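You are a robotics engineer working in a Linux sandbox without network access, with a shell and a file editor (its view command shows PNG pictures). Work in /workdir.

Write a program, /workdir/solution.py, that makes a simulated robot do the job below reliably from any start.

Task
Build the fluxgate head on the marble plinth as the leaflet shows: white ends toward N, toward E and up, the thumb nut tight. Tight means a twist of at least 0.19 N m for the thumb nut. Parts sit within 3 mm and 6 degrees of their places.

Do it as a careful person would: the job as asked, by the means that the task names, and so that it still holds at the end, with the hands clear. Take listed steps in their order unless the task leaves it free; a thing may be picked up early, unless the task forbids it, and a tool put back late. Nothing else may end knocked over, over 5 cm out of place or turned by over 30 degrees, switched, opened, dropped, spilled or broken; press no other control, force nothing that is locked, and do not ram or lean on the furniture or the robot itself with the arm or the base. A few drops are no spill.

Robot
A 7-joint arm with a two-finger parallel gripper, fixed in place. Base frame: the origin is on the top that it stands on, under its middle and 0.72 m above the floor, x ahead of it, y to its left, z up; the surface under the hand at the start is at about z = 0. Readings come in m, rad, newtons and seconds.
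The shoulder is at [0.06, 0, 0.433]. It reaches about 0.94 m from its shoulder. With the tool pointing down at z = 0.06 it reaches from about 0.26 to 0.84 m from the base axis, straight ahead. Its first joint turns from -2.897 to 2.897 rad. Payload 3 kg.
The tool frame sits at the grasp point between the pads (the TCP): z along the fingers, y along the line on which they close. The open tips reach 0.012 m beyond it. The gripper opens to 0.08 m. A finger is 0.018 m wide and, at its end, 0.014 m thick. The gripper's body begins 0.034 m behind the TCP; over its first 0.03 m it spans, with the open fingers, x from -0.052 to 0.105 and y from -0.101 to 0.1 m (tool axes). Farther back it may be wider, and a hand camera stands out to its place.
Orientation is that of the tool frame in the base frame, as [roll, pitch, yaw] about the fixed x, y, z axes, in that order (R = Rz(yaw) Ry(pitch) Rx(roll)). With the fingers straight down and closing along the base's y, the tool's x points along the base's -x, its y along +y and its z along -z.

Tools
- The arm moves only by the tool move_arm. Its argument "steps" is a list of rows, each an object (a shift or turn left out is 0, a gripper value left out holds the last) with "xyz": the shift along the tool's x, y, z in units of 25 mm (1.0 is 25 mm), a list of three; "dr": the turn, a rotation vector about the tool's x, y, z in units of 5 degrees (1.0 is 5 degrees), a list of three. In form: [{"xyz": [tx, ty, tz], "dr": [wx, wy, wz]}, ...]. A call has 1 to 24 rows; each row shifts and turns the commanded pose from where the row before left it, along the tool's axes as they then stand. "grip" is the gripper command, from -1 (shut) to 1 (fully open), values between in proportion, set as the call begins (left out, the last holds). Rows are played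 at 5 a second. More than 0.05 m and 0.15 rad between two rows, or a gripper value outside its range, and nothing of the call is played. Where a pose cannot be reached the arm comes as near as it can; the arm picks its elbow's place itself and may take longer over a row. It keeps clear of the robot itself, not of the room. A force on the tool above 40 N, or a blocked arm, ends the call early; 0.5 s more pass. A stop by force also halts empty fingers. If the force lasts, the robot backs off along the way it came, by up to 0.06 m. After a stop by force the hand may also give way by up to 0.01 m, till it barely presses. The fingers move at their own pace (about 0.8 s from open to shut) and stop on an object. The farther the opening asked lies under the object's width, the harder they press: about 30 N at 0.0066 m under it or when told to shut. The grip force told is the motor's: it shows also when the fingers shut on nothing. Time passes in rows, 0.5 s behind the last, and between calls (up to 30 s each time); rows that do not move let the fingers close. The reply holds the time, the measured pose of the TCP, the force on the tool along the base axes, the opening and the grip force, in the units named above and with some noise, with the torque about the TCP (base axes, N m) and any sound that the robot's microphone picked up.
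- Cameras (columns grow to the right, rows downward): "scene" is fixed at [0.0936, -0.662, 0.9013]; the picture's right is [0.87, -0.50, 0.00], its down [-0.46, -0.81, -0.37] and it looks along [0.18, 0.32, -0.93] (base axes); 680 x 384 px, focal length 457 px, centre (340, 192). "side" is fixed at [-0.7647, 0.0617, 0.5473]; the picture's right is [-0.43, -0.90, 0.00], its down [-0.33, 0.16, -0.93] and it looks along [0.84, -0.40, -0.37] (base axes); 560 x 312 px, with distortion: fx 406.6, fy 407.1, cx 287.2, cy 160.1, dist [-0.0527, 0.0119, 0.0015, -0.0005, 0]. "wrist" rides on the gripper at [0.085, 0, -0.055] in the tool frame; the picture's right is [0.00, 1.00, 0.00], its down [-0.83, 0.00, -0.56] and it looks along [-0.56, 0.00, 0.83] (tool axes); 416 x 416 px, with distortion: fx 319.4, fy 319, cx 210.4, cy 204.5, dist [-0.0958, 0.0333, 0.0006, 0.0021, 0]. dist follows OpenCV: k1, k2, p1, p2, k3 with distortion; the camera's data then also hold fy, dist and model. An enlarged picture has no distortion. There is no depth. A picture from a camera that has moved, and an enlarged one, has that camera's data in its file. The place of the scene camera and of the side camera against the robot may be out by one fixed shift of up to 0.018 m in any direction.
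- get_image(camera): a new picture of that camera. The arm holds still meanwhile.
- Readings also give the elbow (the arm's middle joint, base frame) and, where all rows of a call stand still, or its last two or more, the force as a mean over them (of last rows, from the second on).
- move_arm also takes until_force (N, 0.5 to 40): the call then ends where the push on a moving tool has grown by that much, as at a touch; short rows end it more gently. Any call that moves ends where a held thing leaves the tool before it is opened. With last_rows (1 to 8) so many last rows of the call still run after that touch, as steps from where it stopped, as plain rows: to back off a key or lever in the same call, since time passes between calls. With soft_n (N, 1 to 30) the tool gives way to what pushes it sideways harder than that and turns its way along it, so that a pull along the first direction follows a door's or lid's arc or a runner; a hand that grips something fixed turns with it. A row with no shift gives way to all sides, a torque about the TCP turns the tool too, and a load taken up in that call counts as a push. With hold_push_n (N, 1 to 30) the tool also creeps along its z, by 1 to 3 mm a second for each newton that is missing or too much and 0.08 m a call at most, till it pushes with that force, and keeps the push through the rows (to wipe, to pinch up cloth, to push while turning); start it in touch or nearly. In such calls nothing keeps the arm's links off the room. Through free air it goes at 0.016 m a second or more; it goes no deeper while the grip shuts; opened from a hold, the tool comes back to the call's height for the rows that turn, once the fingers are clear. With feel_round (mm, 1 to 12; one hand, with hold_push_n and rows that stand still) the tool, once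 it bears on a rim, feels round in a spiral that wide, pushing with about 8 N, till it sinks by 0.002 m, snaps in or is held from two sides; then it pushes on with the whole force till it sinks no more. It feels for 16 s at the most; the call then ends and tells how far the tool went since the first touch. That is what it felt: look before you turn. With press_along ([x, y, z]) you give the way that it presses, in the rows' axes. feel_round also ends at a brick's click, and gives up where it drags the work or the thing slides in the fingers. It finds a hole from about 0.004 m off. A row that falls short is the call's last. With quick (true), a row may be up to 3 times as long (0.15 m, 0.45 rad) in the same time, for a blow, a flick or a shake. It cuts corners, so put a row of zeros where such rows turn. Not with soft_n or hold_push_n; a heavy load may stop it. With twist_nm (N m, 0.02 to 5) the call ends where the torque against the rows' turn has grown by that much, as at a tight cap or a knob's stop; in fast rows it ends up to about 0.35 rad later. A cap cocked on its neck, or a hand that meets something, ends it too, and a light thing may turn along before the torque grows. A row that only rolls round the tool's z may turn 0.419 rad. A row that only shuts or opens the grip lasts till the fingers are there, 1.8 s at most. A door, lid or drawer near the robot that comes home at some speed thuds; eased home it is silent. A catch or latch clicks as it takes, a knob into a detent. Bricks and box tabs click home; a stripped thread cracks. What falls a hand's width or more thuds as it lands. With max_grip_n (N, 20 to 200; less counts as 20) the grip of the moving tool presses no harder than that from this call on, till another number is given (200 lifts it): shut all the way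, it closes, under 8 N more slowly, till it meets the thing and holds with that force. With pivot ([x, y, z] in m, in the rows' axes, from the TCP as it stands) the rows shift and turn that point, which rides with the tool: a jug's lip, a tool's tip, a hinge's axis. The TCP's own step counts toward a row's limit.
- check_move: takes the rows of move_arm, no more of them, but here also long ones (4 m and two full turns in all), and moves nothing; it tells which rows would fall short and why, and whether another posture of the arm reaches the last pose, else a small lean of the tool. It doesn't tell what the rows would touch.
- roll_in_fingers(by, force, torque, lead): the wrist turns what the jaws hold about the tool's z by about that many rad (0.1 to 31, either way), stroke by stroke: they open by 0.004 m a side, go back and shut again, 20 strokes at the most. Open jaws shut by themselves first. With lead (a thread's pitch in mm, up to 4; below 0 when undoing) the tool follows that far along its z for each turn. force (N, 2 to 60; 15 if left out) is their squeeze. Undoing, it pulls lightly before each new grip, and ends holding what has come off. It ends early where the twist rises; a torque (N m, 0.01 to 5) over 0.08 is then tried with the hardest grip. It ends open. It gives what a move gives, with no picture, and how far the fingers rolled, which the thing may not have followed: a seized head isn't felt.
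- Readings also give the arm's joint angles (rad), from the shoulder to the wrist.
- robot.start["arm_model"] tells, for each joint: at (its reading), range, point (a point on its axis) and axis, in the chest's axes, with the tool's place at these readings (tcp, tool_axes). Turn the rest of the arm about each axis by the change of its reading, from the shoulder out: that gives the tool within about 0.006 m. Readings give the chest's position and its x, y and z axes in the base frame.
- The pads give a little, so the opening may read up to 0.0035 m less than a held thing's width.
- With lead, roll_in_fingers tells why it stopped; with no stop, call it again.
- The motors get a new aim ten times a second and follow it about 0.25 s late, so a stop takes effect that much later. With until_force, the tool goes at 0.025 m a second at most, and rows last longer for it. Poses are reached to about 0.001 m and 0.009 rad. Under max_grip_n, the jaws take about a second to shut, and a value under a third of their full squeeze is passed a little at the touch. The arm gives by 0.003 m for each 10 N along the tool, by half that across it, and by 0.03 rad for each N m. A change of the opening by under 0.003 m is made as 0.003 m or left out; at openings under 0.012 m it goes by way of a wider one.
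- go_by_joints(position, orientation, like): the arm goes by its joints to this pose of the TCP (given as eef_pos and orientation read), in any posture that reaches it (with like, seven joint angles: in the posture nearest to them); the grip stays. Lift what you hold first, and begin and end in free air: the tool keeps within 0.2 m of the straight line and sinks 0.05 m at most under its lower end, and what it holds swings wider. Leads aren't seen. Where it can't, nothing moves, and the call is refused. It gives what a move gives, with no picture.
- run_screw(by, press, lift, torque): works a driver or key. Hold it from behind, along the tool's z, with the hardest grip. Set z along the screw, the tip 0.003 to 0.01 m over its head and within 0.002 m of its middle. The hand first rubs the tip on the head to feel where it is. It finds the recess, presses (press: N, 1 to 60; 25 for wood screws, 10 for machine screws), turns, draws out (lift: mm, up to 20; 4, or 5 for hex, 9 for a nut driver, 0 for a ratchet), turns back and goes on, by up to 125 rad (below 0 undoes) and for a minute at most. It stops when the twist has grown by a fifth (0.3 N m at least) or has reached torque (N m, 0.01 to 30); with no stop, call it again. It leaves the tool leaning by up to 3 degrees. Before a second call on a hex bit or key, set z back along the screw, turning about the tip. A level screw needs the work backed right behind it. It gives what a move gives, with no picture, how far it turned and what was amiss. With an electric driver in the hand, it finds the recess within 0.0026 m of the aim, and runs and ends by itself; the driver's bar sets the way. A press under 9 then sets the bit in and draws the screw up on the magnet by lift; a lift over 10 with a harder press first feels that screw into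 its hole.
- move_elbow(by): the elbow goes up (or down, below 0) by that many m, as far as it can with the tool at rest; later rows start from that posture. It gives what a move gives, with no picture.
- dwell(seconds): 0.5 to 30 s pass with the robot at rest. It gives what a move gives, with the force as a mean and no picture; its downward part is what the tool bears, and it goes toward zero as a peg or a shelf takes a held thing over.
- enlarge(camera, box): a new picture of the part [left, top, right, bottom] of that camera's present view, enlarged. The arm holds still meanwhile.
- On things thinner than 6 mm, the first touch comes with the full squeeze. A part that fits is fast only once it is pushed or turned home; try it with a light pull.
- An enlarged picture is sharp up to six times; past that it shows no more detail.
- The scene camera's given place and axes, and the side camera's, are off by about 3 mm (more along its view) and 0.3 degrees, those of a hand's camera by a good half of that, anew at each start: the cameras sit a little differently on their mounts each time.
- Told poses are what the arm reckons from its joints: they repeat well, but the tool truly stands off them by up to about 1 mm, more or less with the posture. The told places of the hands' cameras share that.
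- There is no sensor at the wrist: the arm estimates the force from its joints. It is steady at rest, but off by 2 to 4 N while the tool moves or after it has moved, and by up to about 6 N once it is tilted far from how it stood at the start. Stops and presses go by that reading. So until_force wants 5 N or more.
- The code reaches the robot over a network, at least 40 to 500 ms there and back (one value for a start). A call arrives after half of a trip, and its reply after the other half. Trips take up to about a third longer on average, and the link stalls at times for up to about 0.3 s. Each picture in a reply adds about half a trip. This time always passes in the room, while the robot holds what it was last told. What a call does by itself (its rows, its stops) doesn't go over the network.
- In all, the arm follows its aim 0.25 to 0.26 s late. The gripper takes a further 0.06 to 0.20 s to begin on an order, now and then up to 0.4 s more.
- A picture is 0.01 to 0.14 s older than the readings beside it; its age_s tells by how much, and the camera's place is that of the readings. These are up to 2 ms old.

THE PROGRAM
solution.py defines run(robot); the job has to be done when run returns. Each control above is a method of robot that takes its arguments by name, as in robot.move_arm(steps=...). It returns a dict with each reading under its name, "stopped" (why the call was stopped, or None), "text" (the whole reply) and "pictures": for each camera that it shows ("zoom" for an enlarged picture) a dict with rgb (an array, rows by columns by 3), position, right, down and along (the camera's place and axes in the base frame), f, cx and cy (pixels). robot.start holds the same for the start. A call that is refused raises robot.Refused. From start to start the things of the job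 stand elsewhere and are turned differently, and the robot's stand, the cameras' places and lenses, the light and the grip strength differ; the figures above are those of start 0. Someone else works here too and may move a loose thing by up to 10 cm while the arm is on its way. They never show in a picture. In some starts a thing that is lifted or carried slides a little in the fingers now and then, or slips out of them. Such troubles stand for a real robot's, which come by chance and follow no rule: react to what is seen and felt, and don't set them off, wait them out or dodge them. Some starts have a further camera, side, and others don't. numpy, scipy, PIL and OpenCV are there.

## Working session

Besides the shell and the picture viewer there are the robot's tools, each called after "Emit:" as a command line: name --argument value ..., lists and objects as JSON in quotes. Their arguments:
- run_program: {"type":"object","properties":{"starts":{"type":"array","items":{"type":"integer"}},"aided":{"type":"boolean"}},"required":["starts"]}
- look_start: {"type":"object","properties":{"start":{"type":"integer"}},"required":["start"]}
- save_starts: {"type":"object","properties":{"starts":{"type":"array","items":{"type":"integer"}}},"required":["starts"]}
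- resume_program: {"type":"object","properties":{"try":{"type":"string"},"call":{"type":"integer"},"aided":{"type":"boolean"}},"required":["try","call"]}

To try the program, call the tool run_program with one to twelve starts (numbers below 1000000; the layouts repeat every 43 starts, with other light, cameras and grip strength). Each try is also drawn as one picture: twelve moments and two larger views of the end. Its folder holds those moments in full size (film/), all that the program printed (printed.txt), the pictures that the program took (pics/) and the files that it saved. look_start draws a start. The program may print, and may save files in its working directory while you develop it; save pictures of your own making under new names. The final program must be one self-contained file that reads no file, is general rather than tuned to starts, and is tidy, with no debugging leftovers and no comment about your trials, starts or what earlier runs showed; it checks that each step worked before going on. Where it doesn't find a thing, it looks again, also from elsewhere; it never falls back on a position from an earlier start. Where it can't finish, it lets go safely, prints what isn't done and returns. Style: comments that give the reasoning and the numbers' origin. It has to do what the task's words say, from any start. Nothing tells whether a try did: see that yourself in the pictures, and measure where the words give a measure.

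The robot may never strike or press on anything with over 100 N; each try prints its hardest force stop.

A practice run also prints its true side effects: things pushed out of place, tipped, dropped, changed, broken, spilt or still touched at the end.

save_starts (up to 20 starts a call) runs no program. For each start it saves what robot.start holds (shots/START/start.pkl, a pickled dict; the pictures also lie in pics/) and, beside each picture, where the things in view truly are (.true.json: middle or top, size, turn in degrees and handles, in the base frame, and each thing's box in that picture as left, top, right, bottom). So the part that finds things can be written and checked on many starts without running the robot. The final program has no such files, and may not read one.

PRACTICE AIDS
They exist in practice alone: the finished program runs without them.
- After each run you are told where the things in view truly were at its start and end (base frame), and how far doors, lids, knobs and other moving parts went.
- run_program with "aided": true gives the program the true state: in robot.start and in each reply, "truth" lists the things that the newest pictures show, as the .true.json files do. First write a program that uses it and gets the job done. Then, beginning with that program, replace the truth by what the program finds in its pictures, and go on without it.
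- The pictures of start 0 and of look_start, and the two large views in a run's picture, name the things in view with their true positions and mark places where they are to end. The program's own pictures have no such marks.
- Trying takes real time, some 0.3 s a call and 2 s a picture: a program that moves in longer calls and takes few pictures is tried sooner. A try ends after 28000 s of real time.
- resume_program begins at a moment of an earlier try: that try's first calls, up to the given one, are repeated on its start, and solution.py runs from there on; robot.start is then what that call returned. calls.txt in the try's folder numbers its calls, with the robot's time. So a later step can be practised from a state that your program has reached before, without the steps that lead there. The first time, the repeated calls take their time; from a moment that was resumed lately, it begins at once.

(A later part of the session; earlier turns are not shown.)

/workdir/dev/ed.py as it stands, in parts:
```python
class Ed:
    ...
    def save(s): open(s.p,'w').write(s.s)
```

```bash
cd /workdir && cat dev/hooks.py; cat build.sh; cat dev/scn.py; cat dev/mkresume.py; cat runs/055_start255/printed.txt | uniq -c; cat runs/055_start287/printed.txt | uniq -c; ls runs/055_start255 runs/055_start287/pics | head -100
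```

```text
# ================================================================ development hooks
import pickle as _pickle, time as _time, traceback as _tb
from PIL import Image as _Image
_n = [0]; _T0 = _time.time(); _fits = []; _job = [None]
_names = {id(v): k for k, v in SHAPES.items()}
def _p(T): return f'{(T[:3,3]*1e3).round(1).tolist()} yaw {yaw_of(T)/DEG:.1f} tilt {np.degrees(np.arccos(min(1,abs(T[2,2])))):.1f}'
_View_init = View.__init__
def _vi(self, picture, *a, **k):
    _View_init(self, picture, *a, **k); self.picture = picture
View.__init__ = _vi
_fit = fit
def fit(views, shape, pose, others=(), *a, **k):
    r = _fit(views, shape, pose, others, *a, **k); _n[0] += 1
    nm = _names.get(id(shape))
    print(f'   fit#{_n[0]} {nm} share {r[1]:.2f} {_p(r[0])} d {((r[0]-pose)[:3,3]*1e3).round(1).tolist()}'
          + (f' mount {(r[2][:3,3]*1e3).round(2)} {(turn_of(r[2])/DEG).round(2)}' if r[2] is not None else ''))
    _fits.append(dict(n=_n[0], views=[(v.picture, v.pose, [(h[1], _job[0].arm.opening) for h in v.hand]) for v in views], name=nm, pose=pose,
                      others=[(_names.get(id(s)), p) for s, p in others], a=a, k=k, result=r))
    return r
def _trace(cls, name, show=lambda s, a, r: ''):
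    f = getattr(cls, name)
    def g(self, *a, **k):
        try: r = f(self, *a, **k)
        except Setback as e:
            if not getattr(e, 'told', 0): print(f'!! {name}: {e}'); e.told = 1
            raise
        print(f'{name} {show(self, a, r)}'); return r
    setattr(cls, name, g)
_st = lambda s: f"t={s.reply['t']} {_p(s.pose)} F={s.reply['contact_force']} w={s.opening} {(s.reply['stopped'] or '')[:110]}{' HEARD ' + str(s.reply['heard']) if s.reply.get('heard') else ''}"
_trace(Arm, 'play', lambda s, a, r: f"err {((s.pose-a[0][-1])[:3,3]*1e3).round(1).tolist()} " + _st(s) + (' SOUND ' + str(s.reply.get('sound')) if s.reply.get('sound') else ''))
_trace(Arm, 'swing', lambda s, a, r: f"dq {np.abs(s.joints-a[0]).max():.2f} q {s.joints.round(1).tolist()} " + _st(s))
_trace(Arm, 'open_to', lambda s, a, r: f"{a[0]:.3f} f={s.reply['finger_force']} " + _st(s))
_trace(Arm, 'feel_round', lambda s, a, r: _st(s))
_trace(Arm, 'roll', lambda s, a, r: f"by {a[0]:.1f} rolled {s.reply.get('fingers rolled')} strokes {s.reply.get('strokes')} " + _st(s))
_trace(Job, 'lower', lambda s, a, r: f'=== {r} h {(s.arm.pose[2,3]-a[0][2,3])*1e3:.1f}')
_trace(Job, 'thread', lambda s, a, r: f'=== {r}')
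_trace(Arm, 'can_follow', lambda s, a, r: str(r))
_trace(Planner, 'choose', lambda s, a, r: a[0] + (f' cost {r.cost:.1f} {_p(r.tool)} x {inv(r.held)[0,3]*1e3:.0f} o {r.opening}' if r else ' NONE'))
_trace(Job, 'sight_load', lambda s, a, r: f"held {(s.load.held[:3,3]*1e3).round(2).tolist()} x {s.load.held[:3,0].round(3).tolist()} z {s.load.held[:3,2].round(3).tolist()}")
_trace(Job, 'match', lambda s, a, r: f"{a[0]} {_p(s.places[a[0]]) if r else None}")
_trace(Job, 'candidates', lambda s, a, r: a[0] + ' ' + ' '.join(f'{c[0]:.2f}@{(c[1][:3,3]*1e3).round().astype(int).tolist()}' for c in r[:3]))
for _m in ('draw_out', 'survey', 'examine', 'seems_home', 'spot_plinth', 'pick', 'seat', 'tighten', 'set_aside', 'find', 'install'):
    _trace(Job, _m, lambda s, a, r: f"=== {a[0] if a and isinstance(a[0], str) else ''} {r if r is not None else ''} real {_time.time()-_T0:.0f}s")
_Job_init = Job.__init__
def _ji(self, robot): _Job_init(self, robot); _job[0] = self
Job.__init__ = _ji
_run = run
def run(robot):
    import sys as _sys, io as _io
    _out = _sys.stdout; _log = open('trace.txt', 'w')
    class _Tee:
        buf = ''
        def write(self, t):
            _log.write(t); self.buf += t
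            while '\n' in self.buf:
                l, self.buf = self.buf.split('\n', 1)
                if l.startswith(('Once', 'Stopped', 'Not done', 'The head', 'Traceback', '  File', 'DROP', 'set_aside', 'examine', 'draw_out')) or 'Error' in l: _out.write(l[:120] + '\n')
        def flush(self): _log.flush()
    _sys.stdout = _Tee()
    try: _run(robot)
    except Exception: print(_tb.format_exc())
    finally: _pickle.dump(_fits, open('fits.pkl', 'wb')); _log.close(); _sys.stdout = _out; print(f'real {_time.time()-_T0:.0f}s')
_nudge = Arm.nudge
def _nd(self, t):
    r = _nudge(self, t); print(f'nudge {r:.2f} {self.reply["stopped"] or ""}'); return r
Arm.nudge = _nd
_note0 = Arm.note; _worst = [1, None]
def _nt0(self, reply):
    r = _note0(self, reply); j = _job[0]
    if j is not None and 'wall' in j.places:
        g = clearance(j.planner.only('wall'), *[a[:18] for a in self.chain.balls(self.joints)], cap=1)
        g = clearance(j.planner.only('wall'), np.array([reply['elbow']]), 0.1, cap=1)
        print(f'      q {self.joints.round(2).tolist()} elbowgap {g:.3f}')
        if g < _worst[0]: _worst[:] = g, (reply['t'], self.joints.round(2).tolist())
    return r
Arm.note = _nt0
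_run1 = run
def run(robot):
    _run1(robot); print(f'elbow gap {_worst[0]:.3f} at {_worst[1]}')
#!/bin/sh
# build.sh [dev files...]: concatenates the sources into solution.py
cd /workdir && cat src/*.py "$@" > solution.py && python -c "import solution"
"""recorded trouble scenes: scene(start) -> arm, places, planner, name"""
import sys,pickle,glob,time,re; sys.path[:0]=['dev','.']
exec(''.join(open(f).read() for f in sorted(glob.glob('src/*.py'))))
class R: pass
def scene(s, run='021'):
    r=R(); r.start=pickle.load(open(f'shots/{s}/start.pkl','rb')); arm=Arm(r)
    F={f['n']:f for f in pickle.load(open(f'runs/{run}_start{s}/fits.pkl','rb'))}
    L=open(f'runs/{run}_start{s}/trace.txt').read().split('\n')
    k=next(i for i,l in enumerate(L) if 'cannot get at' in l or 'no place to lay' in l)
    m=[l for l in L[:k] if l.startswith('match') and 'None' not in l][-1]
    pos=np.array(eval(re.search(r'\[.*?\]',m)[0]))/1e3
    n=max(int(re.search(r'#(\d+)',l)[1]) for l in L[:k] if 'fit#' in l)
    f=next(F[i] for i in range(n,0,-1) if norm(F[i]['result'][0][:3,3]-pos)<2e-4)
    pl={'table':SAME,**{a:b for a,b in f['others']}}; pl['wall']=pl['leaflet']; pl[f['name']]=f['result'][0]
    t=[l for l in L[:k] if re.search(r't=[\d.]+ \[',l)][-1]; m=re.search(r't=[\d.]+ (\[.*?\]) yaw ([-\d.]+)',t)
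    arm.pose=frame(np.array(eval(m[1]))/1e3)@pointing_down(float(m[2])*DEG); arm.joints=arm.chain.solve(arm.pose,arm.chain.guess(arm.pose),-1)
    return arm,pl,Planner(arm,pl),f['name']
if __name__=='__main__':
    for s in (44,49,51,54,61):
        arm,pl,P,n=scene(s); I=inv(pl['leaflet'])
        print(s,n,list(pl)); T=I@pl[n]; print('  part in leaflet',(T[:3,3]*1e3).round(),'x',T[:3,0].round(2),'z',T[:3,2].round(2),'gap',{k:round(clearance(P.only(k),apply(pl[n],PARTS[n].skin))*1e3) for k in pl if k!=n})
"""mkresume.py RUN:START:PATTERN[:lost] ...: writes dev/resume.py, which lets a resumed try go on from the first trace line with the pattern"""
exec(open('dev/scn.py').read().split("def scene")[0])
import base64,zlib
data={}
for arg in sys.argv[1:]:
    run,s,pat,*lost=arg.split(':'); d=f'runs/{run}_start{s}'
    st=pickle.load(open(f'shots/{s}/start.pkl','rb')); F=pickle.load(open(d+'/fits.pkl','rb'))
    mount=[f['result'][2] for f in F if f['result'][2] is not None][-1]
    pic,pose,_=next(f for f in F if f['name']=='leaflet')['views'][0]; smount=inv(View(pic).told)@pose
    for p in st['pictures'].values(): p['rgb']=np.zeros_like(p['rgb'])
    L=open(d+'/trace.txt').read().split('\n'); k=next(i for i,l in enumerate(L) if re.search(pat,l))
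    n=max(int(re.search(r'#(\d+)',l)[1]) for l in L[:k] if 'fit#' in l)
    pl={'table':SAME}
    for f in F[:n]: pl.update({a:b for a,b in f['others']})
    pl['wall']=pl['leaflet']; seated=[l[12:].split('  ')[0] for l in L[:k+1] if l.startswith('install ===')]
    m=re.search(r't=([\d.]+) (\[.*?\])',[l for l in L[:k] if re.search(r't=[\d.]+ \[',l)][-1]); t=float(m[1])
    call=max(int(l.split()[0]) for l in open(d+'/calls.txt') if float(l.split()[1])<=t+.05)
    data[arg]=dict(start=st,places=pl,seated=seated,mount=mount,smount=smount,lost=bool(lost),at=np.array(eval(m[2]))/1e3); print(f'{run}_start{s} call {call} {seated}')
open('dev/resume.py','w').write(f'''
import base64, zlib
_data = _pickle.loads(zlib.decompress(base64.b64decode({base64.b64encode(zlib.compress(pickle.dumps(data)))!r})))
_ji2 = Job.__init__; _install = Job.install
def _resumed(self, robot):
    now = robot.start; d = min(_data.values(), key=lambda d: norm(d['at'] - now['eef_pos']))
    robot.start = d['start']; _ji2(self, robot); self.arm.note({{'stopped': None, **now}})
    self.places.update(d['places']); self.eye.mount = d['mount']; self.scene_mount = d['smount']; self.seated[:] = d['seated']
    self.put_plinth(self.places['plinth']); name = list(PARTS)[min(len(self.seated), 4)]
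    if d['lost']: self.falls[name] = self.arm.pose[:3, 3] * (1, 1, 0) + .03 * UP; self.places.pop(name, None)
Job.__init__ = _resumed; Job.survey = lambda self: None
Job.install = lambda self, name: name in self.seated or _install(self, name)
''')
      1 Once more: the green sensor has moved.
     16 Once more: there is no free way for the arm.
      1 Stopped: the thumb nut could not be put in.
      1 Not done: thumb nut.
      1 Once more: the plinth was not where it had been.
      1 Once more: the arm did not get there: the held thing left the tool; the commanded pose is now the measured one.
      1 Once more: the clamp strap is not in its seat.
      1 Stopped: the clamp strap is nowhere to be seen.
      1 Not done: clamp strap, thumb nut.
runs/055_start255:
calls.txt
film
film.png
pics
printed.txt
solution.py

runs/055_start287/pics:
000_scene.json
000_scene.png
000_side.json
000_side.png
000_wrist.json
000_wrist.png
002_scene.json
002_scene.png
007_zoom.json
007_zoom.png
011_zoom.json
011_zoom.png
015_zoom.json
015_zoom.png
019_scene.json
019_scene.png
026_zoom.json
026_zoom.png
032_zoom.json
032_zoom.png
040_zoom.json
040_zoom.png
047_zoom.json
047_zoom.png
048_zoom.json
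048_zoom.png
053_zoom.json
053_zoom.png
057_zoom.json
057_zoom.png
063_zoom.json
063_zoom.png
064_zoom.json
064_zoom.png
068_zoom.json
068_zoom.png
069_zoom.json
069_zoom.png
076_zoom.json
076_zoom.png
078_zoom.json
078_zoom.png
084_zoom.json
084_zoom.png
090_zoom.json
090_zoom.png
099_zoom.json
099_zoom.png
105_zoom.json
105_zoom.png
106_zoom.json
106_zoom.png
109_zoom.json
109_zoom.png
110_zoom.json
110_zoom.png
117_zoom.json
117_zoom.png
118_zoom.json
118_zoom.png
124_zoom.json
124_zoom.png
130_zoom.json
130_zoom.png
138_zoom.json
138_zoom.png
144_zoom.json
144_zoom.png
145_zoom.json
145_zoom.png
148_zoom.json
148_zoom.png
149_zoom.json
149_zoom.png
157_zoom.json
157_zoom.png
158_zoom.json
158_zoom.png
163_zoom.json
163_zoom.png
168_zoom.json
168_zoom.png
176_zoom.json
176_zoom.png
184_scene.json
184_scene.png
189_zoom.json
189_zoom.png
193_zoom.json
193_zoom.png
196_zoom.json
```

View /workdir/runs/055_start255/film.png

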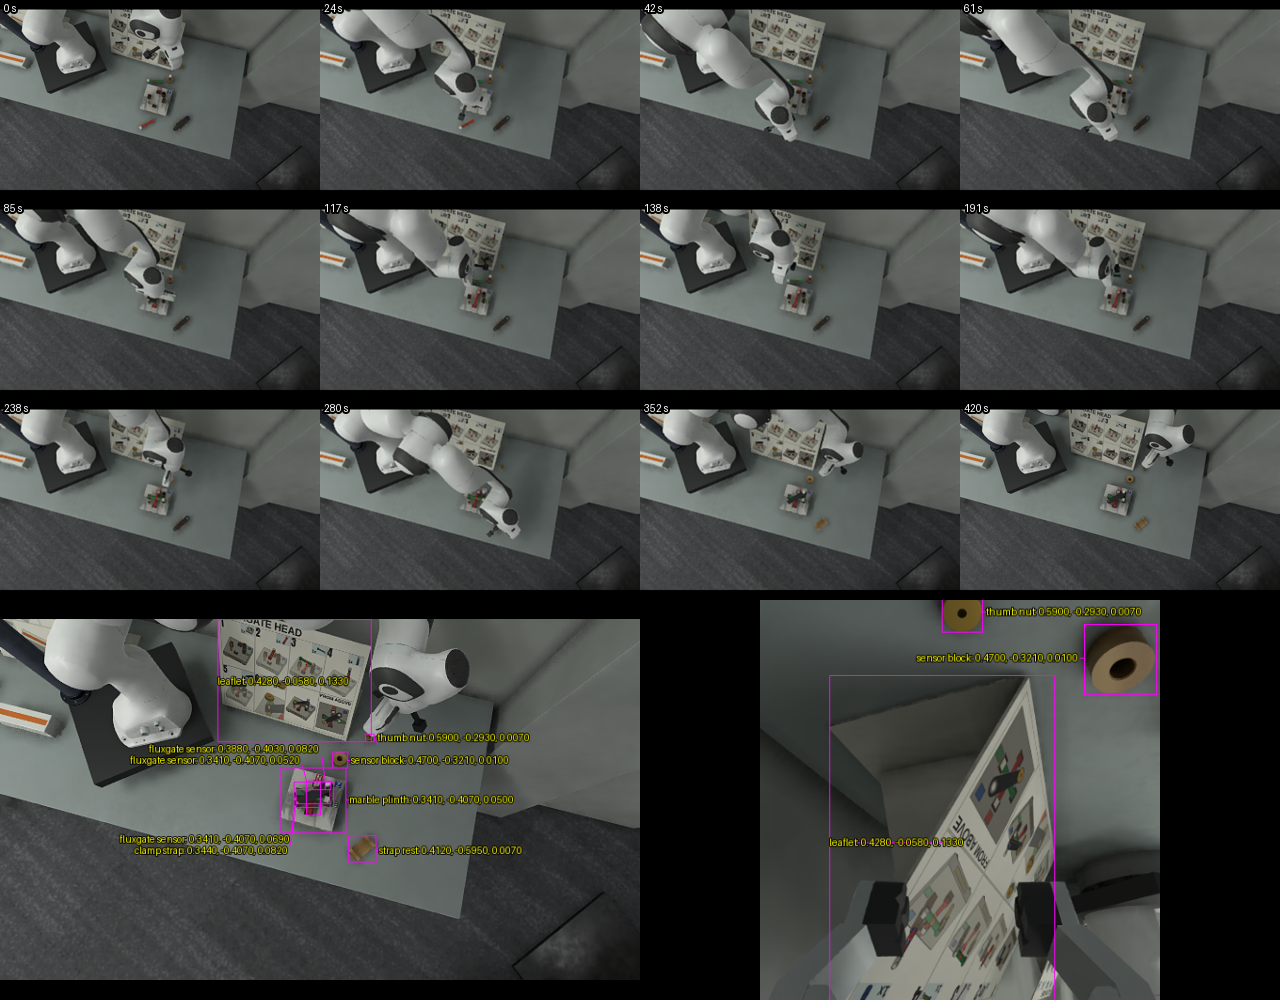

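View /workdir/runs/055_start287/film.png

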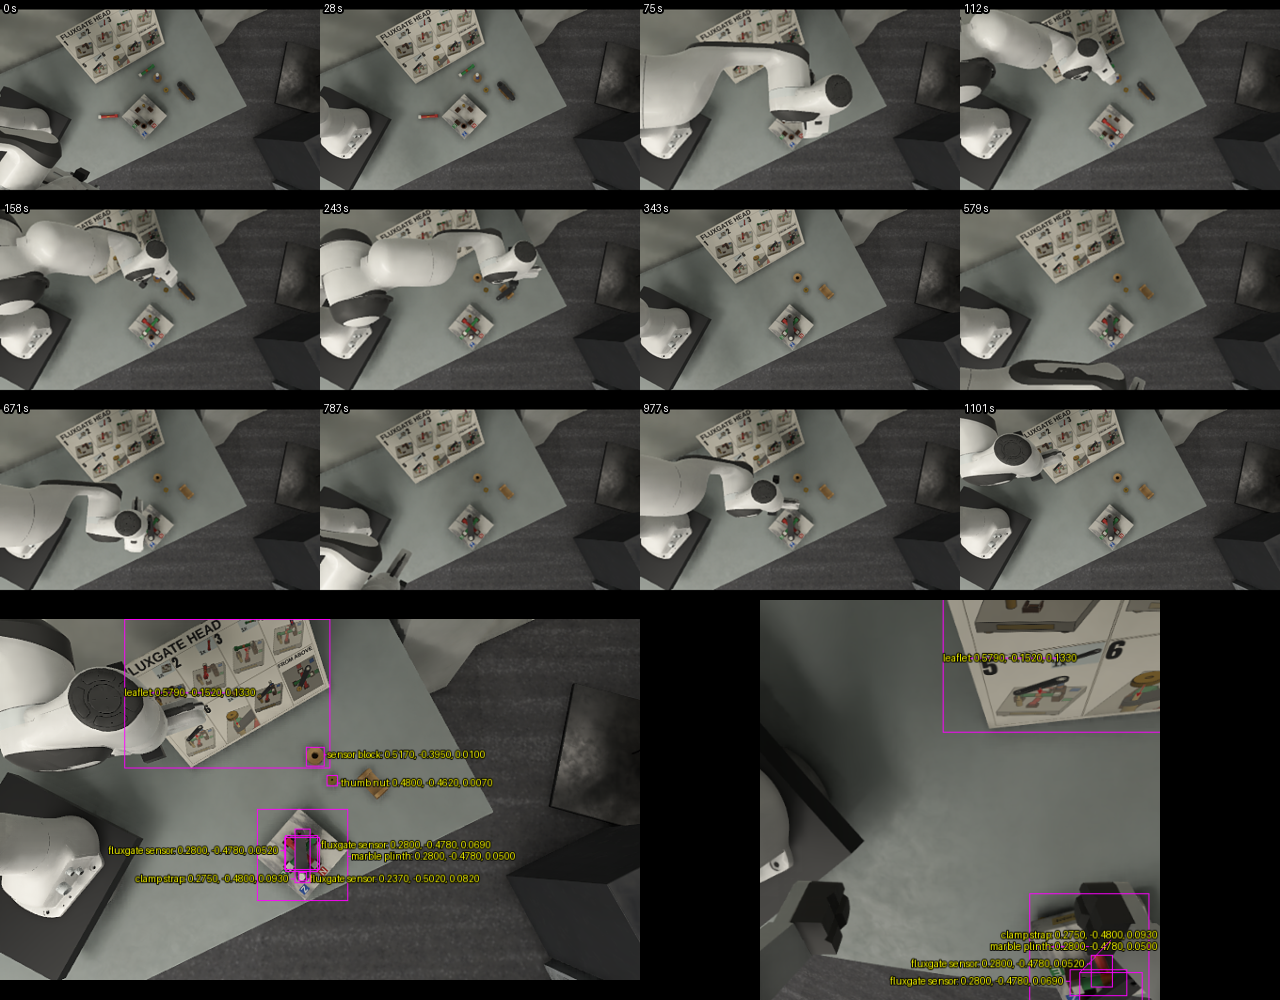

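```bash
cd /workdir && tail -45 runs/055_start255/calls.txt | cut -c1-200; echo; sed -n '196,275p' runs/055_start287/calls.txt | cut -c1-160
```

```text
182 308.5 s move_arm
183 310.1 s move_arm
184 312.5 s move_arm
185 313.6 s dwell
186 313.7 s enlarge
187 313.8 s enlarge
188 318.3 s go_by_joints
189 319.3 s go_by_joints
190 320.4 s dwell
191 320.5 s enlarge
192 321.9 s check_move
193 323.5 s move_arm
194 326.1 s move_arm
195 327.2 s dwell
196 327.4 s enlarge
197 328.5 s move_arm
198 330.7 s move_arm
199 332.3 s move_arm
200 333.7 s move_arm
201 335.3 s move_arm
202 336.4 s dwell
203 336.4 s enlarge
204 340.8 s dwell
205 344.4 s dwell
206 348.1 s dwell
207 351.9 s dwell
208 355.7 s dwell
209 359.6 s dwell
210 363.3 s dwell
211 367.2 s dwell
212 371.0 s dwell
213 374.9 s dwell
214 378.7 s dwell
215 382.5 s dwell
216 386.3 s dwell
217 390.2 s dwell
218 394.1 s dwell
219 397.9 s dwell
220 399.0 s dwell
221 402.8 s dwell
222 408.2 s move_arm
223 413.6 s move_arm
224 415.0 s move_arm
225 416.5 s move_arm
226 419.7 s move_arm

196 321.4 s enlarge
197 321.6 s enlarge
198 324.7 s go_by_joints
199 325.9 s dwell
200 326.0 s enlarge
201 326.2 s enlarge
202 331.7 s go_by_joints
203 332.8 s dwell
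204 333.0 s enlarge
205 333.2 s enlarge
206 336.8 s go_by_joints
207 337.9 s dwell
208 338.1 s enlarge
209 338.4 s enlarge
210 340.9 s go_by_joints
211 343.0 s go_by_joints
212 343.1 s get_image
213 346.3 s move_arm
214 349.2 s go_by_joints
215 351.4 s go_by_joints
216 352.6 s dwell
217 352.8 s enlarge
218 356.9 s go_by_joints
219 358.0 s dwell
220 358.2 s enlarge
221 364.0 s go_by_joints
222 365.2 s dwell
223 365.3 s enlarge
224 372.0 s move_arm
225 375.3 s go_by_joints
226 376.5 s dwell
227 376.6 s enlarge
228 380.2 s go_by_joints
229 381.4 s dwell
230 381.5 s enlarge
231 387.4 s go_by_joints
232 388.6 s dwell
233 388.7 s enlarge
234 406.2 s move_arm
235 409.6 s go_by_joints
236 410.8 s dwell
237 410.9 s enlarge
238 414.4 s go_by_joints
239 415.5 s dwell
240 415.7 s enlarge
241 421.6 s go_by_joints
242 422.7 s dwell
243 422.9 s enlarge
244 443.2 s go_by_joints
245 444.4 s dwell
246 444.6 s enlarge
247 447.4 s move_arm
248 449.4 s go_by_joints
249 450.6 s dwell
250 450.8 s enlarge
251 454.2 s go_by_joints
252 455.4 s dwell
253 455.5 s enlarge
254 461.4 s go_by_joints
255 462.6 s dwell
256 462.7 s enlarge
257 482.0 s go_by_joints
258 483.1 s dwell
259 483.3 s enlarge
260 486.8 s move_arm
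261 488.9 s go_by_joints
262 490.1 s dwell
263 490.2 s enlarge
264 493.6 s go_by_joints
265 494.8 s dwell
266 494.9 s enlarge
267 500.8 s go_by_joints
268 501.9 s dwell
269 502.1 s enlarge
270 514.0 s go_by_joints
271 517.1 s go_by_joints
272 518.3 s dwell
273 518.4 s enlarge
274 522.0 s go_by_joints
275 523.1 s dwell
```

```bash
cd /workdir && ls runs/055_start287/pics | grep png | sed -n '40,62p' | tr '\n' ' '; sed -n '140,197p' runs/055_start287/calls.txt | tr '\n' ';'; python - <<'E'
from PIL import Image, ImageDraw
ns=['144','145','148','149','157','158','163','168','176','189','193','196','197','200','201','204']
import os
W=Image.new('RGB',(4*400,4*400))
for i,n in enumerate(ns):
    f=f'runs/055_start287/pics/{n}_zoom.png'
    if not os.path.exists(f): continue
    im=Image.open(f).resize((400,400)); ImageDraw.Draw(im).text((5,5),n,fill=(255,255,0)); W.paste(im,(i%4*400,i//4*400))
W.save('pics/v.png')
E
```

```text
163_zoom.png 168_zoom.png 176_zoom.png 184_scene.png 189_zoom.png 193_zoom.png 196_zoom.png 204_zoom.png 212_zoom.png 217_zoom.png 218_zoom.png 221_zoom.png 222_zoom.png 230_zoom.png 231_zoom.png 235_zoom.png 236_zoom.png 239_zoom.png 240_zoom.png 243_zoom.png 244_zoom.png 248_scene.png 253_zoom.png 140 208.5 s enlarge;141 210.0 s move_arm;142 212.3 s move_arm;143 214.2 s move_arm;144 215.6 s move_arm;145 217.3 s move_arm;146 218.5 s dwell;147 218.6 s enlarge;148 220.2 s move_arm;149 220.9 s go_by_joints;150 222.0 s dwell;151 223.5 s move_arm;152 226.4 s go_by_joints;153 229.4 s go_by_joints;154 229.5 s get_image;155 233.4 s move_arm;156 236.4 s go_by_joints;157 238.7 s go_by_joints;158 239.9 s dwell;159 240.1 s enlarge;160 243.5 s go_by_joints;161 244.6 s dwell;162 244.8 s enlarge;163 250.6 s go_by_joints;164 251.8 s dwell;165 251.9 s enlarge;166 276.9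 s go_by_joints;167 278.0 s go_by_joints;168 278.1 s check_move;169 280.0 s move_arm;170 283.4 s move_arm;171 284.5 s dwell;172 284.7 s enlarge;173 286.0 s move_arm;174 288.4 s move_arm;175 290.3 s move_arm;176 291.8 s move_arm;177 293.5 s move_arm;178 294.6 s dwell;179 294.8 s enlarge;180 296.3 s move_arm;181 298.3 s go_by_joints;182 300.4 s go_by_joints;183 301.5 s dwell;184 301.7 s enlarge;185 301.9 s enlarge;186 304.7 s move_arm;187 305.9 s dwell;188 306.1 s enlarge;189 306.3 s enlarge;190 307.4 s move_arm;191 312.9 s move_arm;192 315.9 s move_arm;193 317.6 s move_arm;194 320.1 s move_arm;195 321.2 s dwell;196 321.4 s enlarge;197 321.6 s enlarge;
```

View /workdir/pics/v.png

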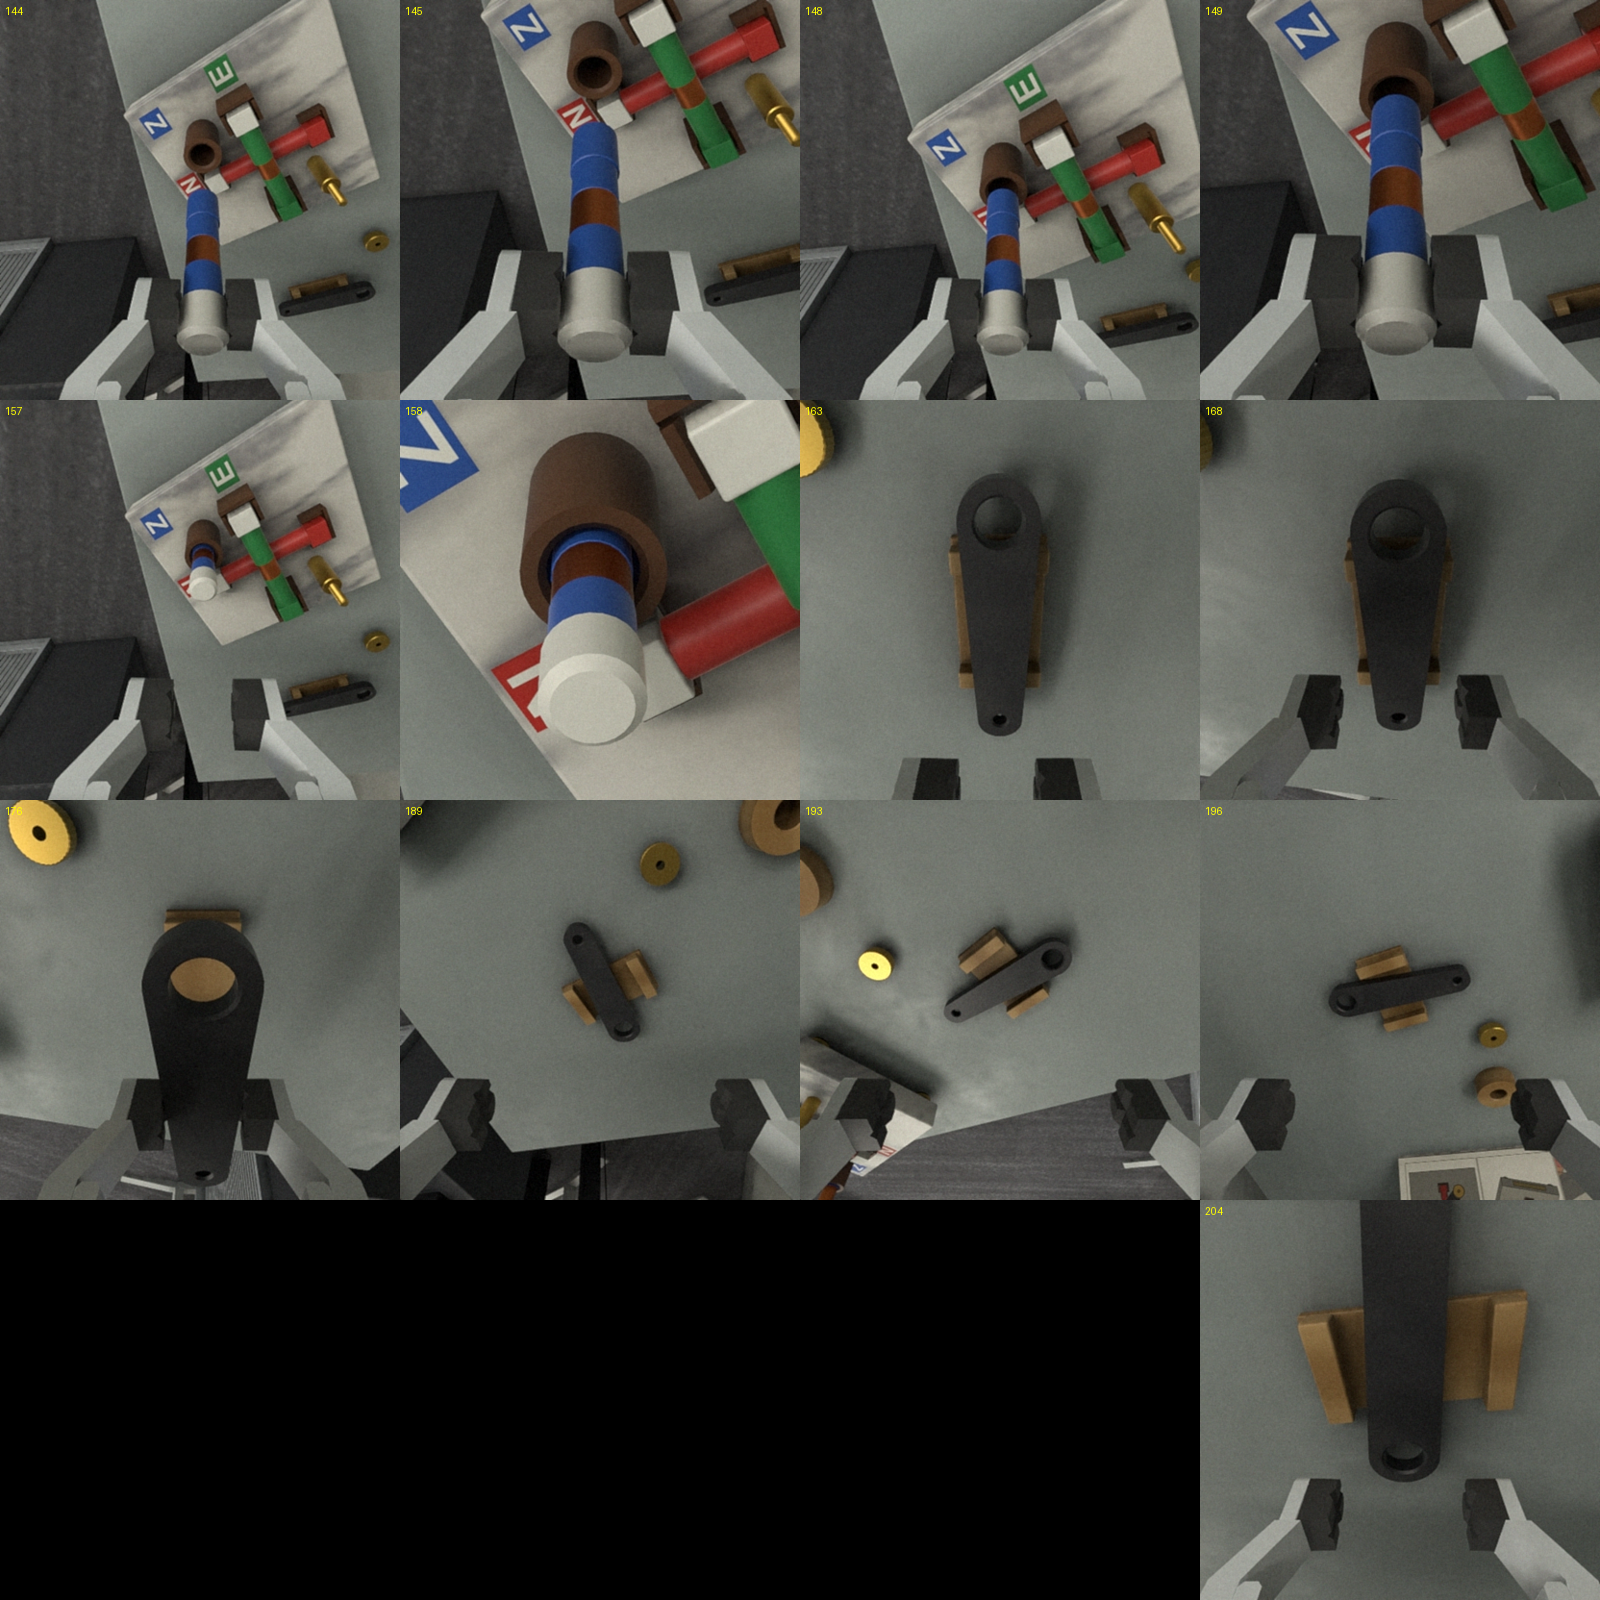

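```bash
cd /workdir && python - <<'E'
from PIL import Image, ImageDraw
ns=['212','217','218','222','231','236','240','244']
import os
W=Image.new('RGB',(4*450,2*450))
for i,n in enumerate(ns):
    f=f'runs/055_start287/pics/{n}_zoom.png'
    im=Image.open(f).resize((450,450)); ImageDraw.Draw(im).text((5,5),n,fill=(255,255,0)); W.paste(im,(i%4*450,i//4*450))
W.save('pics/v.png')
E
cat src/a_shapes.py | sed -n 1,382p
```

```text
"""Builds the fluxgate head on its marble plinth.

The leaflet's order is kept: red sensor (white end to N), green sensor (white
end to E), blue sensor (white end up), clamp strap, thumb nut.

Every thing has a small solid model. The scene camera tells roughly where a
thing is; the hand's camera then fits the model's outline to a few tenths of a
millimetre. A held part and its seat are measured in the same pictures just
before it goes in, so errors of the camera's mount, of the arm's joints and of
the grip drop out. The same models keep the hand and the arm off the room.

Poses are 4x4 matrices in the base frame. Lengths are in m, but for the
models' own measures, which are in mm.
"""
import itertools
import math
from collections import namedtuple
from contextlib import suppress
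from functools import lru_cache

import cv2
import numpy as np
from numpy.linalg import inv, norm
from scipy.optimize import least_squares
from scipy.spatial import ConvexHull
from scipy.spatial.transform import Rotation

MM = 1e-3
DEG = np.pi / 180
UP = np.array([0.0, 0.0, 1.0])
SAME = np.eye(4)


class Stuck(Exception):
    """The job cannot go on."""


class Setback(Stuck):
    """A step did not work; the part can be tried again."""


class Misgrip(Setback):
    """The part has to be laid down and taken anew."""


# ---------------------------------------------------------------- poses

def frame(shift=(0, 0, 0), turn=(0, 0, 0)):
    pose = np.eye(4)
    pose[:3, :3] = cv2.Rodrigues(np.array(turn, float))[0]
    pose[:3, 3] = shift
    return pose


def flat(x, y, yaw, z=0.0):
    return frame((x, y, z), (0, 0, yaw))


def apply(pose, points):
    return np.asarray(points, float) @ pose[:3, :3].T + pose[:3, 3]


def turn_of(pose):
    return Rotation.from_matrix(pose[:3, :3]).as_rotvec()


def yaw_of(pose):
    return np.arctan2(pose[1, 0], pose[0, 0])


def raised(pose, height):
    return frame(height * UP) @ pose


def backed(pose, distance):
    """The tool drawn back along its own z."""
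    return pose @ frame(-distance * UP)


def angle(a, b):
    return np.arccos(np.clip(a @ b / (norm(a) * norm(b)), -1, 1))


def near(a, b, distance, turn=np.inf):
    return norm(a[:3, 3] - b[:3, 3]) < distance and norm(turn_of(inv(a) @ b)) < turn


def stations(path, step, turn=0.1):
    """Poses along straight legs through the path, no more than a step and a turn apart."""
    poses = []
    for start, end in zip(path, path[1:]):
        change = inv(start) @ end
        count = int(max(norm(change[:3, 3]) / step, norm(turn_of(change)) / turn)) + 1
        poses += [start @ frame(change[:3, 3] * k / count, turn_of(change) * k / count)
                  for k in range(1, count + 1)]
    return poses


def pointing_down(yaw, pitch=0.0, roll=0.0):
    """Fingers down, tool x at the yaw. Pitch > 0 lifts the camera's side."""
    return (flat(0, 0, yaw) @ frame(turn=(np.pi, 0, 0))
            @ frame(turn=(0, pitch, 0)) @ frame(turn=(roll, 0, 0)))


# ---------------------------------------------------------------- models

# Each paint's colour as a multiple of the table's grey.
PAINTS = {
    'table': (1.0, 1.0, 1.0), 'marble': (1.3, 1.22, 1.22), 'white': (1.6, 1.5, 1.5),
    'red': (1.3, 0.3, 0.28), 'green': (0.3, 0.85, 0.45), 'blue': (0.3, 0.55, 1.25),
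    'copper': (0.9, 0.4, 0.15), 'brown': (0.55, 0.35, 0.28), 'brass': (1.05, 0.8, 0.28),
    'wood': (1.15, 0.8, 0.45), 'black': (0.38, 0.36, 0.38), 'dark': (0.15, 0.12, 0.1),
    'robot': (0.5, 0.5, 0.5)}
PAINT = {name: index for index, name in enumerate(PAINTS)}
COLOURS = np.array(list(PAINTS.values()))


def box(xs, ys, zs):
    return np.array(list(itertools.product(xs, ys, zs)), float)


def ring(radius, z, count=40, x=0.0, y=0.0):
    a = np.arange(count) * 2 * np.pi / count
    return np.c_[x + radius * np.cos(a), y + radius * np.sin(a), np.full(count, z)]


def lathe(*profile, x=0.0, y=0.0):
    """The corners of a round body about a vertical axis, from (radius, z) pairs."""
    return np.vstack([ring(r, z, x=x, y=y) for r, z in profile])


def quarters(points, count):
    return apply(flat(0, 0, count * np.pi / 2), points)


class Solid:
    """The convex hull of some corners, in one paint."""

    def __init__(self, corners, paint):
        self.corners = np.asarray(corners, float) * MM
        self.paint = PAINT[paint]
        hull = ConvexHull(self.corners)
        facets = hull.equations
        self.planes = facets[np.unique(facets.round(6), axis=0, return_index=True)[1]]
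        edges = np.array([(tri[k - 1], tri[k - 2], i, j)
                          for i, (tri, beside) in enumerate(zip(hull.simplices, hull.neighbors))
                          for k, j in enumerate(beside)
                          if j > i and facets[i, :3] @ facets[j, :3] < 0.99999])
        self.edges = self.corners[edges[:, :2]]
        self.edge_normals = facets[edges[:, 2:], :3]
        self.middle = self.corners.mean(0)
        self.radius = norm(self.corners - self.middle, axis=1).max()

    def span(self, origin, rays):
        """How far along each ray it enters and leaves (inf, -inf for a miss)."""
        enter, leave = np.full(len(rays), np.inf), np.full(len(rays), -np.inf)
        to = self.middle - origin
        close = np.flatnonzero(to @ to - (rays @ to) ** 2 < self.radius ** 2)
        slope = rays[close] @ self.planes[:, :3].T
        slope[np.abs(slope) < 1e-12] = 1e-12
        t = -(self.planes[:, :3] @ origin + self.planes[:, 3]) / slope
        first = np.where(slope < 0, t, -np.inf).max(1)
        last = np.where(slope > 0, t, np.inf).min(1)
        hit = (first < last) & (first > 0)
        enter[close[hit]], leave[close[hit]] = first[hit], last[hit]
        return enter, leave


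class Shape:
    """Solids less holes. Marks are groups of (look, points) that tell it in a picture."""

    def __init__(self, solids, holes=(), marks=()):
        self.solids = [Solid(*s) for s in solids]
        self.holes = [Solid(*h) for h in holes]
        self.marks = [(look, np.asarray(points, float) * MM) for look, points in marks]
        self.corners = np.vstack([s.corners for s in self.solids])
        edges = np.vstack([s.edges for s in self.solids])
        skin = np.linspace(edges[:, 0], edges[:, 1], 12).reshape(-1, 3)
        self.skin = skin[np.unique((skin / 0.004).round(), axis=0, return_index=True)[1]]     # a point every 4 mm
        self.middle = (self.corners.min(0) + self.corners.max(0)) / 2
        self.radius = norm(self.corners - self.middle, axis=1).max()


def cast(things, origin, rays):
    """Depth and paint of what each ray meets first, among (shape, pose) pairs."""
    depth, paint = np.full(len(rays), np.inf), np.full(len(rays), PAINT['table'])
    for shape, pose in things:
        start, ways = apply(inv(pose), origin), rays @ pose[:3, :3]
        holes = [(hole.paint, *hole.span(start, ways)) for hole in shape.holes]
        for solid in shape.solids:
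            enter, leave = solid.span(start, ways)
            seen = np.full(len(rays), solid.paint)
            for lining, first, last in holes * 2:       # twice: one hole may lead into another
                inside = (enter >= first - 1e-7) & (enter < last)
                enter[inside], seen[inside] = last[inside], lining
            hit = (enter < leave) & (enter < depth)
            depth[hit], paint[hit] = enter[hit], seen[hit]
    return depth, paint


def clearance(things, points, radii=0.0, cap=0.05):
    """A lower bound of the gap between balls at the points and the things."""
    radii = np.broadcast_to(radii, len(points))
    gap = cap
    for shape, pose in things:
        local = apply(inv(pose), points)
        close = norm(local - shape.middle, axis=1) - radii < shape.radius + gap
        local, sizes = local[close], radii[close]
        for solid in shape.solids if len(local) else ():
            close = norm(local - solid.middle, axis=1) - sizes < solid.radius + gap
            if close.any():
                outside = (local[close] @ solid.planes[:, :3].T + solid.planes[:, 3]).max(1)
                gap = min(gap, (outside - sizes[close]).min())
    return gap


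# All measures below come from outlines fitted to enlarged pictures from many sides.

def make_plinth():
    """Origin on the table under its middle, x toward E, y toward N."""
    solids = [(box((-77.5, 77.5), (-77.5, 77.5), (11, 40)), 'marble'),
              (lathe((13, 40), (13, 75.5), x=34, y=34), 'brown'),
              (lathe((7, 40), (7, 76.6), (6.4, 77.2), x=-34, y=-34), 'brass'),
              (lathe((2.9, 77.2), (2.9, 98), (2, 99), x=-34, y=-34), 'brass'),
              (box((-10, 10), (58, 76), (39, 40.2)), 'red'),
              (box((56, 76), (-9, 9), (39, 40.2)), 'green'),
              (box((50, 70), (51, 69), (39, 40.2)), 'blue')]
    cradles = []
    for k, floor in enumerate((61.2, 44.2, 61.2, 44.2)):
        top = floor + 8.8
        wall = np.vstack([box((34.1, 52.4), (8.3, 12.4), (floor, top - 1.6)),
                          box((34.1, 52.4), (9.9, 12.4), (top,))])
        for corners in (box((34.1, 52.4), (-12.4, 12.4), (40, floor)), wall, wall * (1, -1, 1),
                        box((48.4, 52.4), (-12.4, 12.4), (floor, top))):
            solids.append((quarters(corners, k), 'brown'))
        cradles.append(('brown', quarters(box((39, 48), (-8, 0, 8), (floor + 3,)), k)))
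    label = box((-7, 7), (-7, 0, 7), (40,))
    marks = [('brown', ring(9, 70, 8, 34, 34))] + cradles + [
        ('brass', box((-34,), (-34,), (50, 60, 70, 77))),
        ('label red', label + (0, 67, 0)), ('label green', label + (66, 0, 0)),
        ('label blue', label + (60, 60, 0)),
        ('grey', np.vstack([ring(5, 40, 4), box((-66, 66), (-66, -40), (40,)),
                            box((-66, -40), (40, 66), (40,))]))]
    return Shape(solids, marks=marks)


def make_bar(colour):
    """A red or green sensor. Origin in its middle, x toward the white end, the marks on its top."""
    def tube(radius, start, end):
        return lathe((radius, start), (radius, end))[:, [2, 0, 1]]
    side = (-7.85, 7.85)
    return Shape([(box((34, 48), side, side), 'white'), (box((-48, -34), side, side), colour),
                  (tube(7.05, 7, 34), colour), (tube(7.05, -34, -7), colour),
                  (tube(6.9, -7, 7), 'copper')],
                 marks=[('warm', box((-3, 0, 3), (-2, 2), (5.5,))),
                        (colour, box((12, 18, 24, 29), (-3, 0, 3), (5.5,))),
                        (colour, box((-12, -24, -34, -44), (-3, 0, 3), (5.5,))),
                        ('white', box((39, 44), (-3, 3), (6,))),
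                        ('not ' + colour, box((-30, -15, 15, 30, 42), (-15, 15), (0,))),
                        ('not ' + colour, box((-60, 40), (-3, 3), (6,)))])


def make_rod():
    """The blue sensor. Origin in the middle of its foot, z toward the white end, the marks on its -x side."""
    return Shape([(lathe((6.5, 0), (8, 1.5), (8, 19), (7.15, 19.8)), 'blue'),
                  (lathe((7.15, 19.8), (7.15, 34)), 'blue'), (lathe((6.95, 34), (6.95, 48)), 'copper'),
                  (lathe((7.15, 48), (7.15, 62)), 'blue'),
                  (lathe((8, 62), (8, 74.2), (6.2, 76)), 'white')],
                 marks=[(look, box((-5.5,), (-2, 2), zs)) for look, zs in (
                     ('warm', (38, 41, 44)), ('blue', (4, 12, 20, 29)), ('blue', (53, 57)), ('white', (67, 72)),
                     ('not blue', (-12, 68)))])


HOLE = 48.1     # the strap's holes from its middle: half the way from stud to socket


def make_strap():
    """Origin on its underside between the holes, x toward the wide hole."""
    body = np.vstack([lathe((15, 0), (15, 9), x=HOLE), lathe((11, 0), (11, 9), x=-HOLE)])
    holes = [(lathe(*profile, x=x), 'black') for x, r in ((HOLE, 8.65), (-HOLE, 3.5))
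             for profile in (((r + 1.1, 9.01), (r, 7.9)), ((r, 7.91), (r, 1.09)),
                             ((r, 1.1), (r + 1.1, -0.01)))]
    inside = np.array([(x, y * (9 + x / 24), 7) for x in range(-40, 40, 10) for y in (-1, 0, 1)])
    beside = [np.array([(x, y * (18.5 + x / 24), 7) for x in range(-50, 51, 20)]) for y in (-1, 1)]
    return Shape([(body, 'black')], holes,
                 marks=[('black', [(0, 0, 7)]), ('black', inside), ('black', ring(11.5, 7, 8, HOLE)),
                        ('black', ring(7, 7, 8, -HOLE)), ('not black', beside[0]), ('not black', beside[1]),
                        ('not black', box((-66,), (-5, 5), (7,))), ('not black', box((70,), (-5, 5), (7,)))])


def make_nut():
    """Origin on its axis at the collar's face."""
    return Shape([(lathe((12.2, 4), (12.9, 4.7), (12.9, 12.3), (12.2, 13)), 'brass'), (lathe((8, 0), (8, 4)), 'brass')],
                 [(lathe((3.05, -0.01), (3.05, 13.01)), 'dark')],
                 marks=[('brass', [(7, 0, 10)]), ('brass', ring(8, 10, 12)), ('not warm', ring(20, 8, 12))])


PLINTH = make_plinth()
PARTS = {'red sensor': make_bar('red'), 'green sensor': make_bar('green'), 'blue sensor': make_rod(),
         'clamp strap': make_strap(), 'thumb nut': make_nut()}

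# The blue sensor stands 5 mm over the table in a wooden block, the strap lies 14 mm up on a rest.
BLOCK = Shape([(lathe((22, 0), (22, 20)), 'wood')], [(lathe((9, 5), (9, 20.01)), 'dark')],
              marks=[('wood', [(16, 0, 18)]), ('wood', ring(17, 17, 12)), ('not warm', ring(31, 10, 12)),
                     ('white', ring(3, 77, 4))])
REST = Shape([(box((-38, 38), (-20, 20), (0, 4)), 'wood')]
             + [(box((x - 4.7, x + 4.7), (-19.5, 19.5), (4, 14)), 'wood') for x in (-30, 30)],
             marks=[('wood', [(30, 0, 14)]), ('wood', box((-30, 30), (-15, 0, 15), (14,))),
                    ('warm', box((-15, 0, 15), (-15, 0, 15), (4,))), ('not warm', box((-20, 0, 20), (-27, 27), (2,))),
                    ('not warm', box((-47, 47), (-12, 12), (6,)))])


def make_leaflet():
    """An A3 board that leans back over its foot. Origin under its middle, y to its back."""
    def face(across, upward):
        return box(across, (0,), (0,) * len(upward)) + np.outer(
            np.tile(upward, len(across)), (0, 0.458, 0.889)) + (0, -96.5, 0)
    # Two rows of four pictures on pale paper; the last one is a dark square.
    marks = [('dim', face((147,), (62,))), ('dim', face((117, 177), (32, 62, 92))),
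             ('pale', face(np.arange(-180, 181, 60), (8, 138))), ('dim', face(np.arange(-180, 181, 60), (-15,))),
             ('pale', face((-202,), (30, 60, 90, 170))), ('pale', face((200,), (30, 60, 90, 170, 200)))]
    for upward in (66, 196):
        marks.append(('dim', face((-163, -143, -60, -40, 37, 57, 137, 157), (upward - 8, upward + 8))))
        marks.append(('pale', face((-103, -3, 98), (upward - 35, upward, upward + 25))))
    return Shape([(np.vstack([box((-210, 210), (-97, 97), (0,)), box((-210, 210), (38, 45), (265,))]), 'white')],
                 marks=marks)


LEAFLET = make_leaflet()
# The wall runs along the table's back, no nearer than the leaflet's foot.
WALL = Shape([(box((-1500, 1500), (115, 400), (0, 1500)), 'table')])
# The arm's plate, its foot and first link, and the post behind them.
STAND = Shape([(box((-190, 152), (-152, 152), (68, 102)), 'robot'), (lathe((115, 0), (115, 68)), 'robot'),
               (lathe((105, 102), (75, 240), x=50), 'robot'), (lathe((75, 240), (85, 450), x=60), 'robot'),
               (lathe((40, 102), (40, 1000), x=-160, y=110), 'robot')])
TABLE = Shape([(box((-2000, 2000), (-2000, 2000), (-300, 0)), 'table')])

# Where each part belongs, in the plinth's frame.
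SEATS = {'red sensor': flat(0, 0, 90 * DEG, 0.0522), 'green sensor': flat(0, 0, 0, 0.0692),
         'blue sensor': flat(0.034, 0.034, 0, 0.044), 'clamp strap': flat(0, 0, 45 * DEG, 0.0772),
         'thumb nut': flat(-0.034, -0.034, 0, 0.0862)}
# The nut slides 7 mm down the stud's plain tip; the last 6 mm are M6 thread.
THREAD, PITCH = 6 * MM, 1 * MM

# The hand in the tool frame: its underside, its body (thicker toward the middle), the
# flange and the handle over it, the box on its back, the camera and the camera's stalk.
HAND_BOXES = [((-20, 20), (-98, 98), (-44, -34)), ((-21, 21), (-102, 102), (-100, -44)),
              ((-26, 26), (-65, 65), (-100, -46)), ((-31, 31), (-30, 30), (-105, -50)),
              ((-42, 42), (-42, 42), (-160, -105)), ((-28, 28), (-92, 92), (-142, -100)),
              ((-52, -30), (-18, 18), (-80, -38)), ((76, 106), (-14, 14), (-82, -46)),
              ((30, 85), (-6, 6), (-105, -70))]
TIP = 0.012     # the fingertips beyond the TCP


def finger_boxes(opening):
    """Both fingers: the 18 x 14 mm end with the pad, and the cranked shank."""
    half = opening / 2 / MM
    return [((-x, x), (side * (half + inner), side * (half + outer)), zs) for side in (-1, 1)
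            for x, inner, outer, zs in ((9, 0, 14, (-8, 12)), (10, 4, 20, (-20, -8)), (10.5, 6, 26, (-34, -20)))]


def skin(boxes, step):
    """Points on the boxes' faces, at most a step (mm) apart."""
    points = []
    for spans in boxes:
        grid = box(*[np.linspace(a, b, int(np.ceil(abs(b - a) / step)) + 1) for a, b in spans])
        points.append(grid[np.isclose(grid[:, :, None], np.array(spans)).any((1, 2))])
    return np.vstack(points) * MM


HAND_SKIN = np.vstack([skin(HAND_BOXES[:1], 6), skin(HAND_BOXES[1:], 12)])


@lru_cache(maxsize=None)
def finger_skin(opening):
    return skin(finger_boxes(opening), 4)


def hand_shape(opening):
    """What of the hand its own camera sees, drawn 1 mm fuller to be sure of what it hides."""
    return Shape([(box(*[(min(span) - 1, max(span) + 1) for span in spans]), 'robot')
                  for spans in HAND_BOXES[:2] + finger_boxes(opening)])
```

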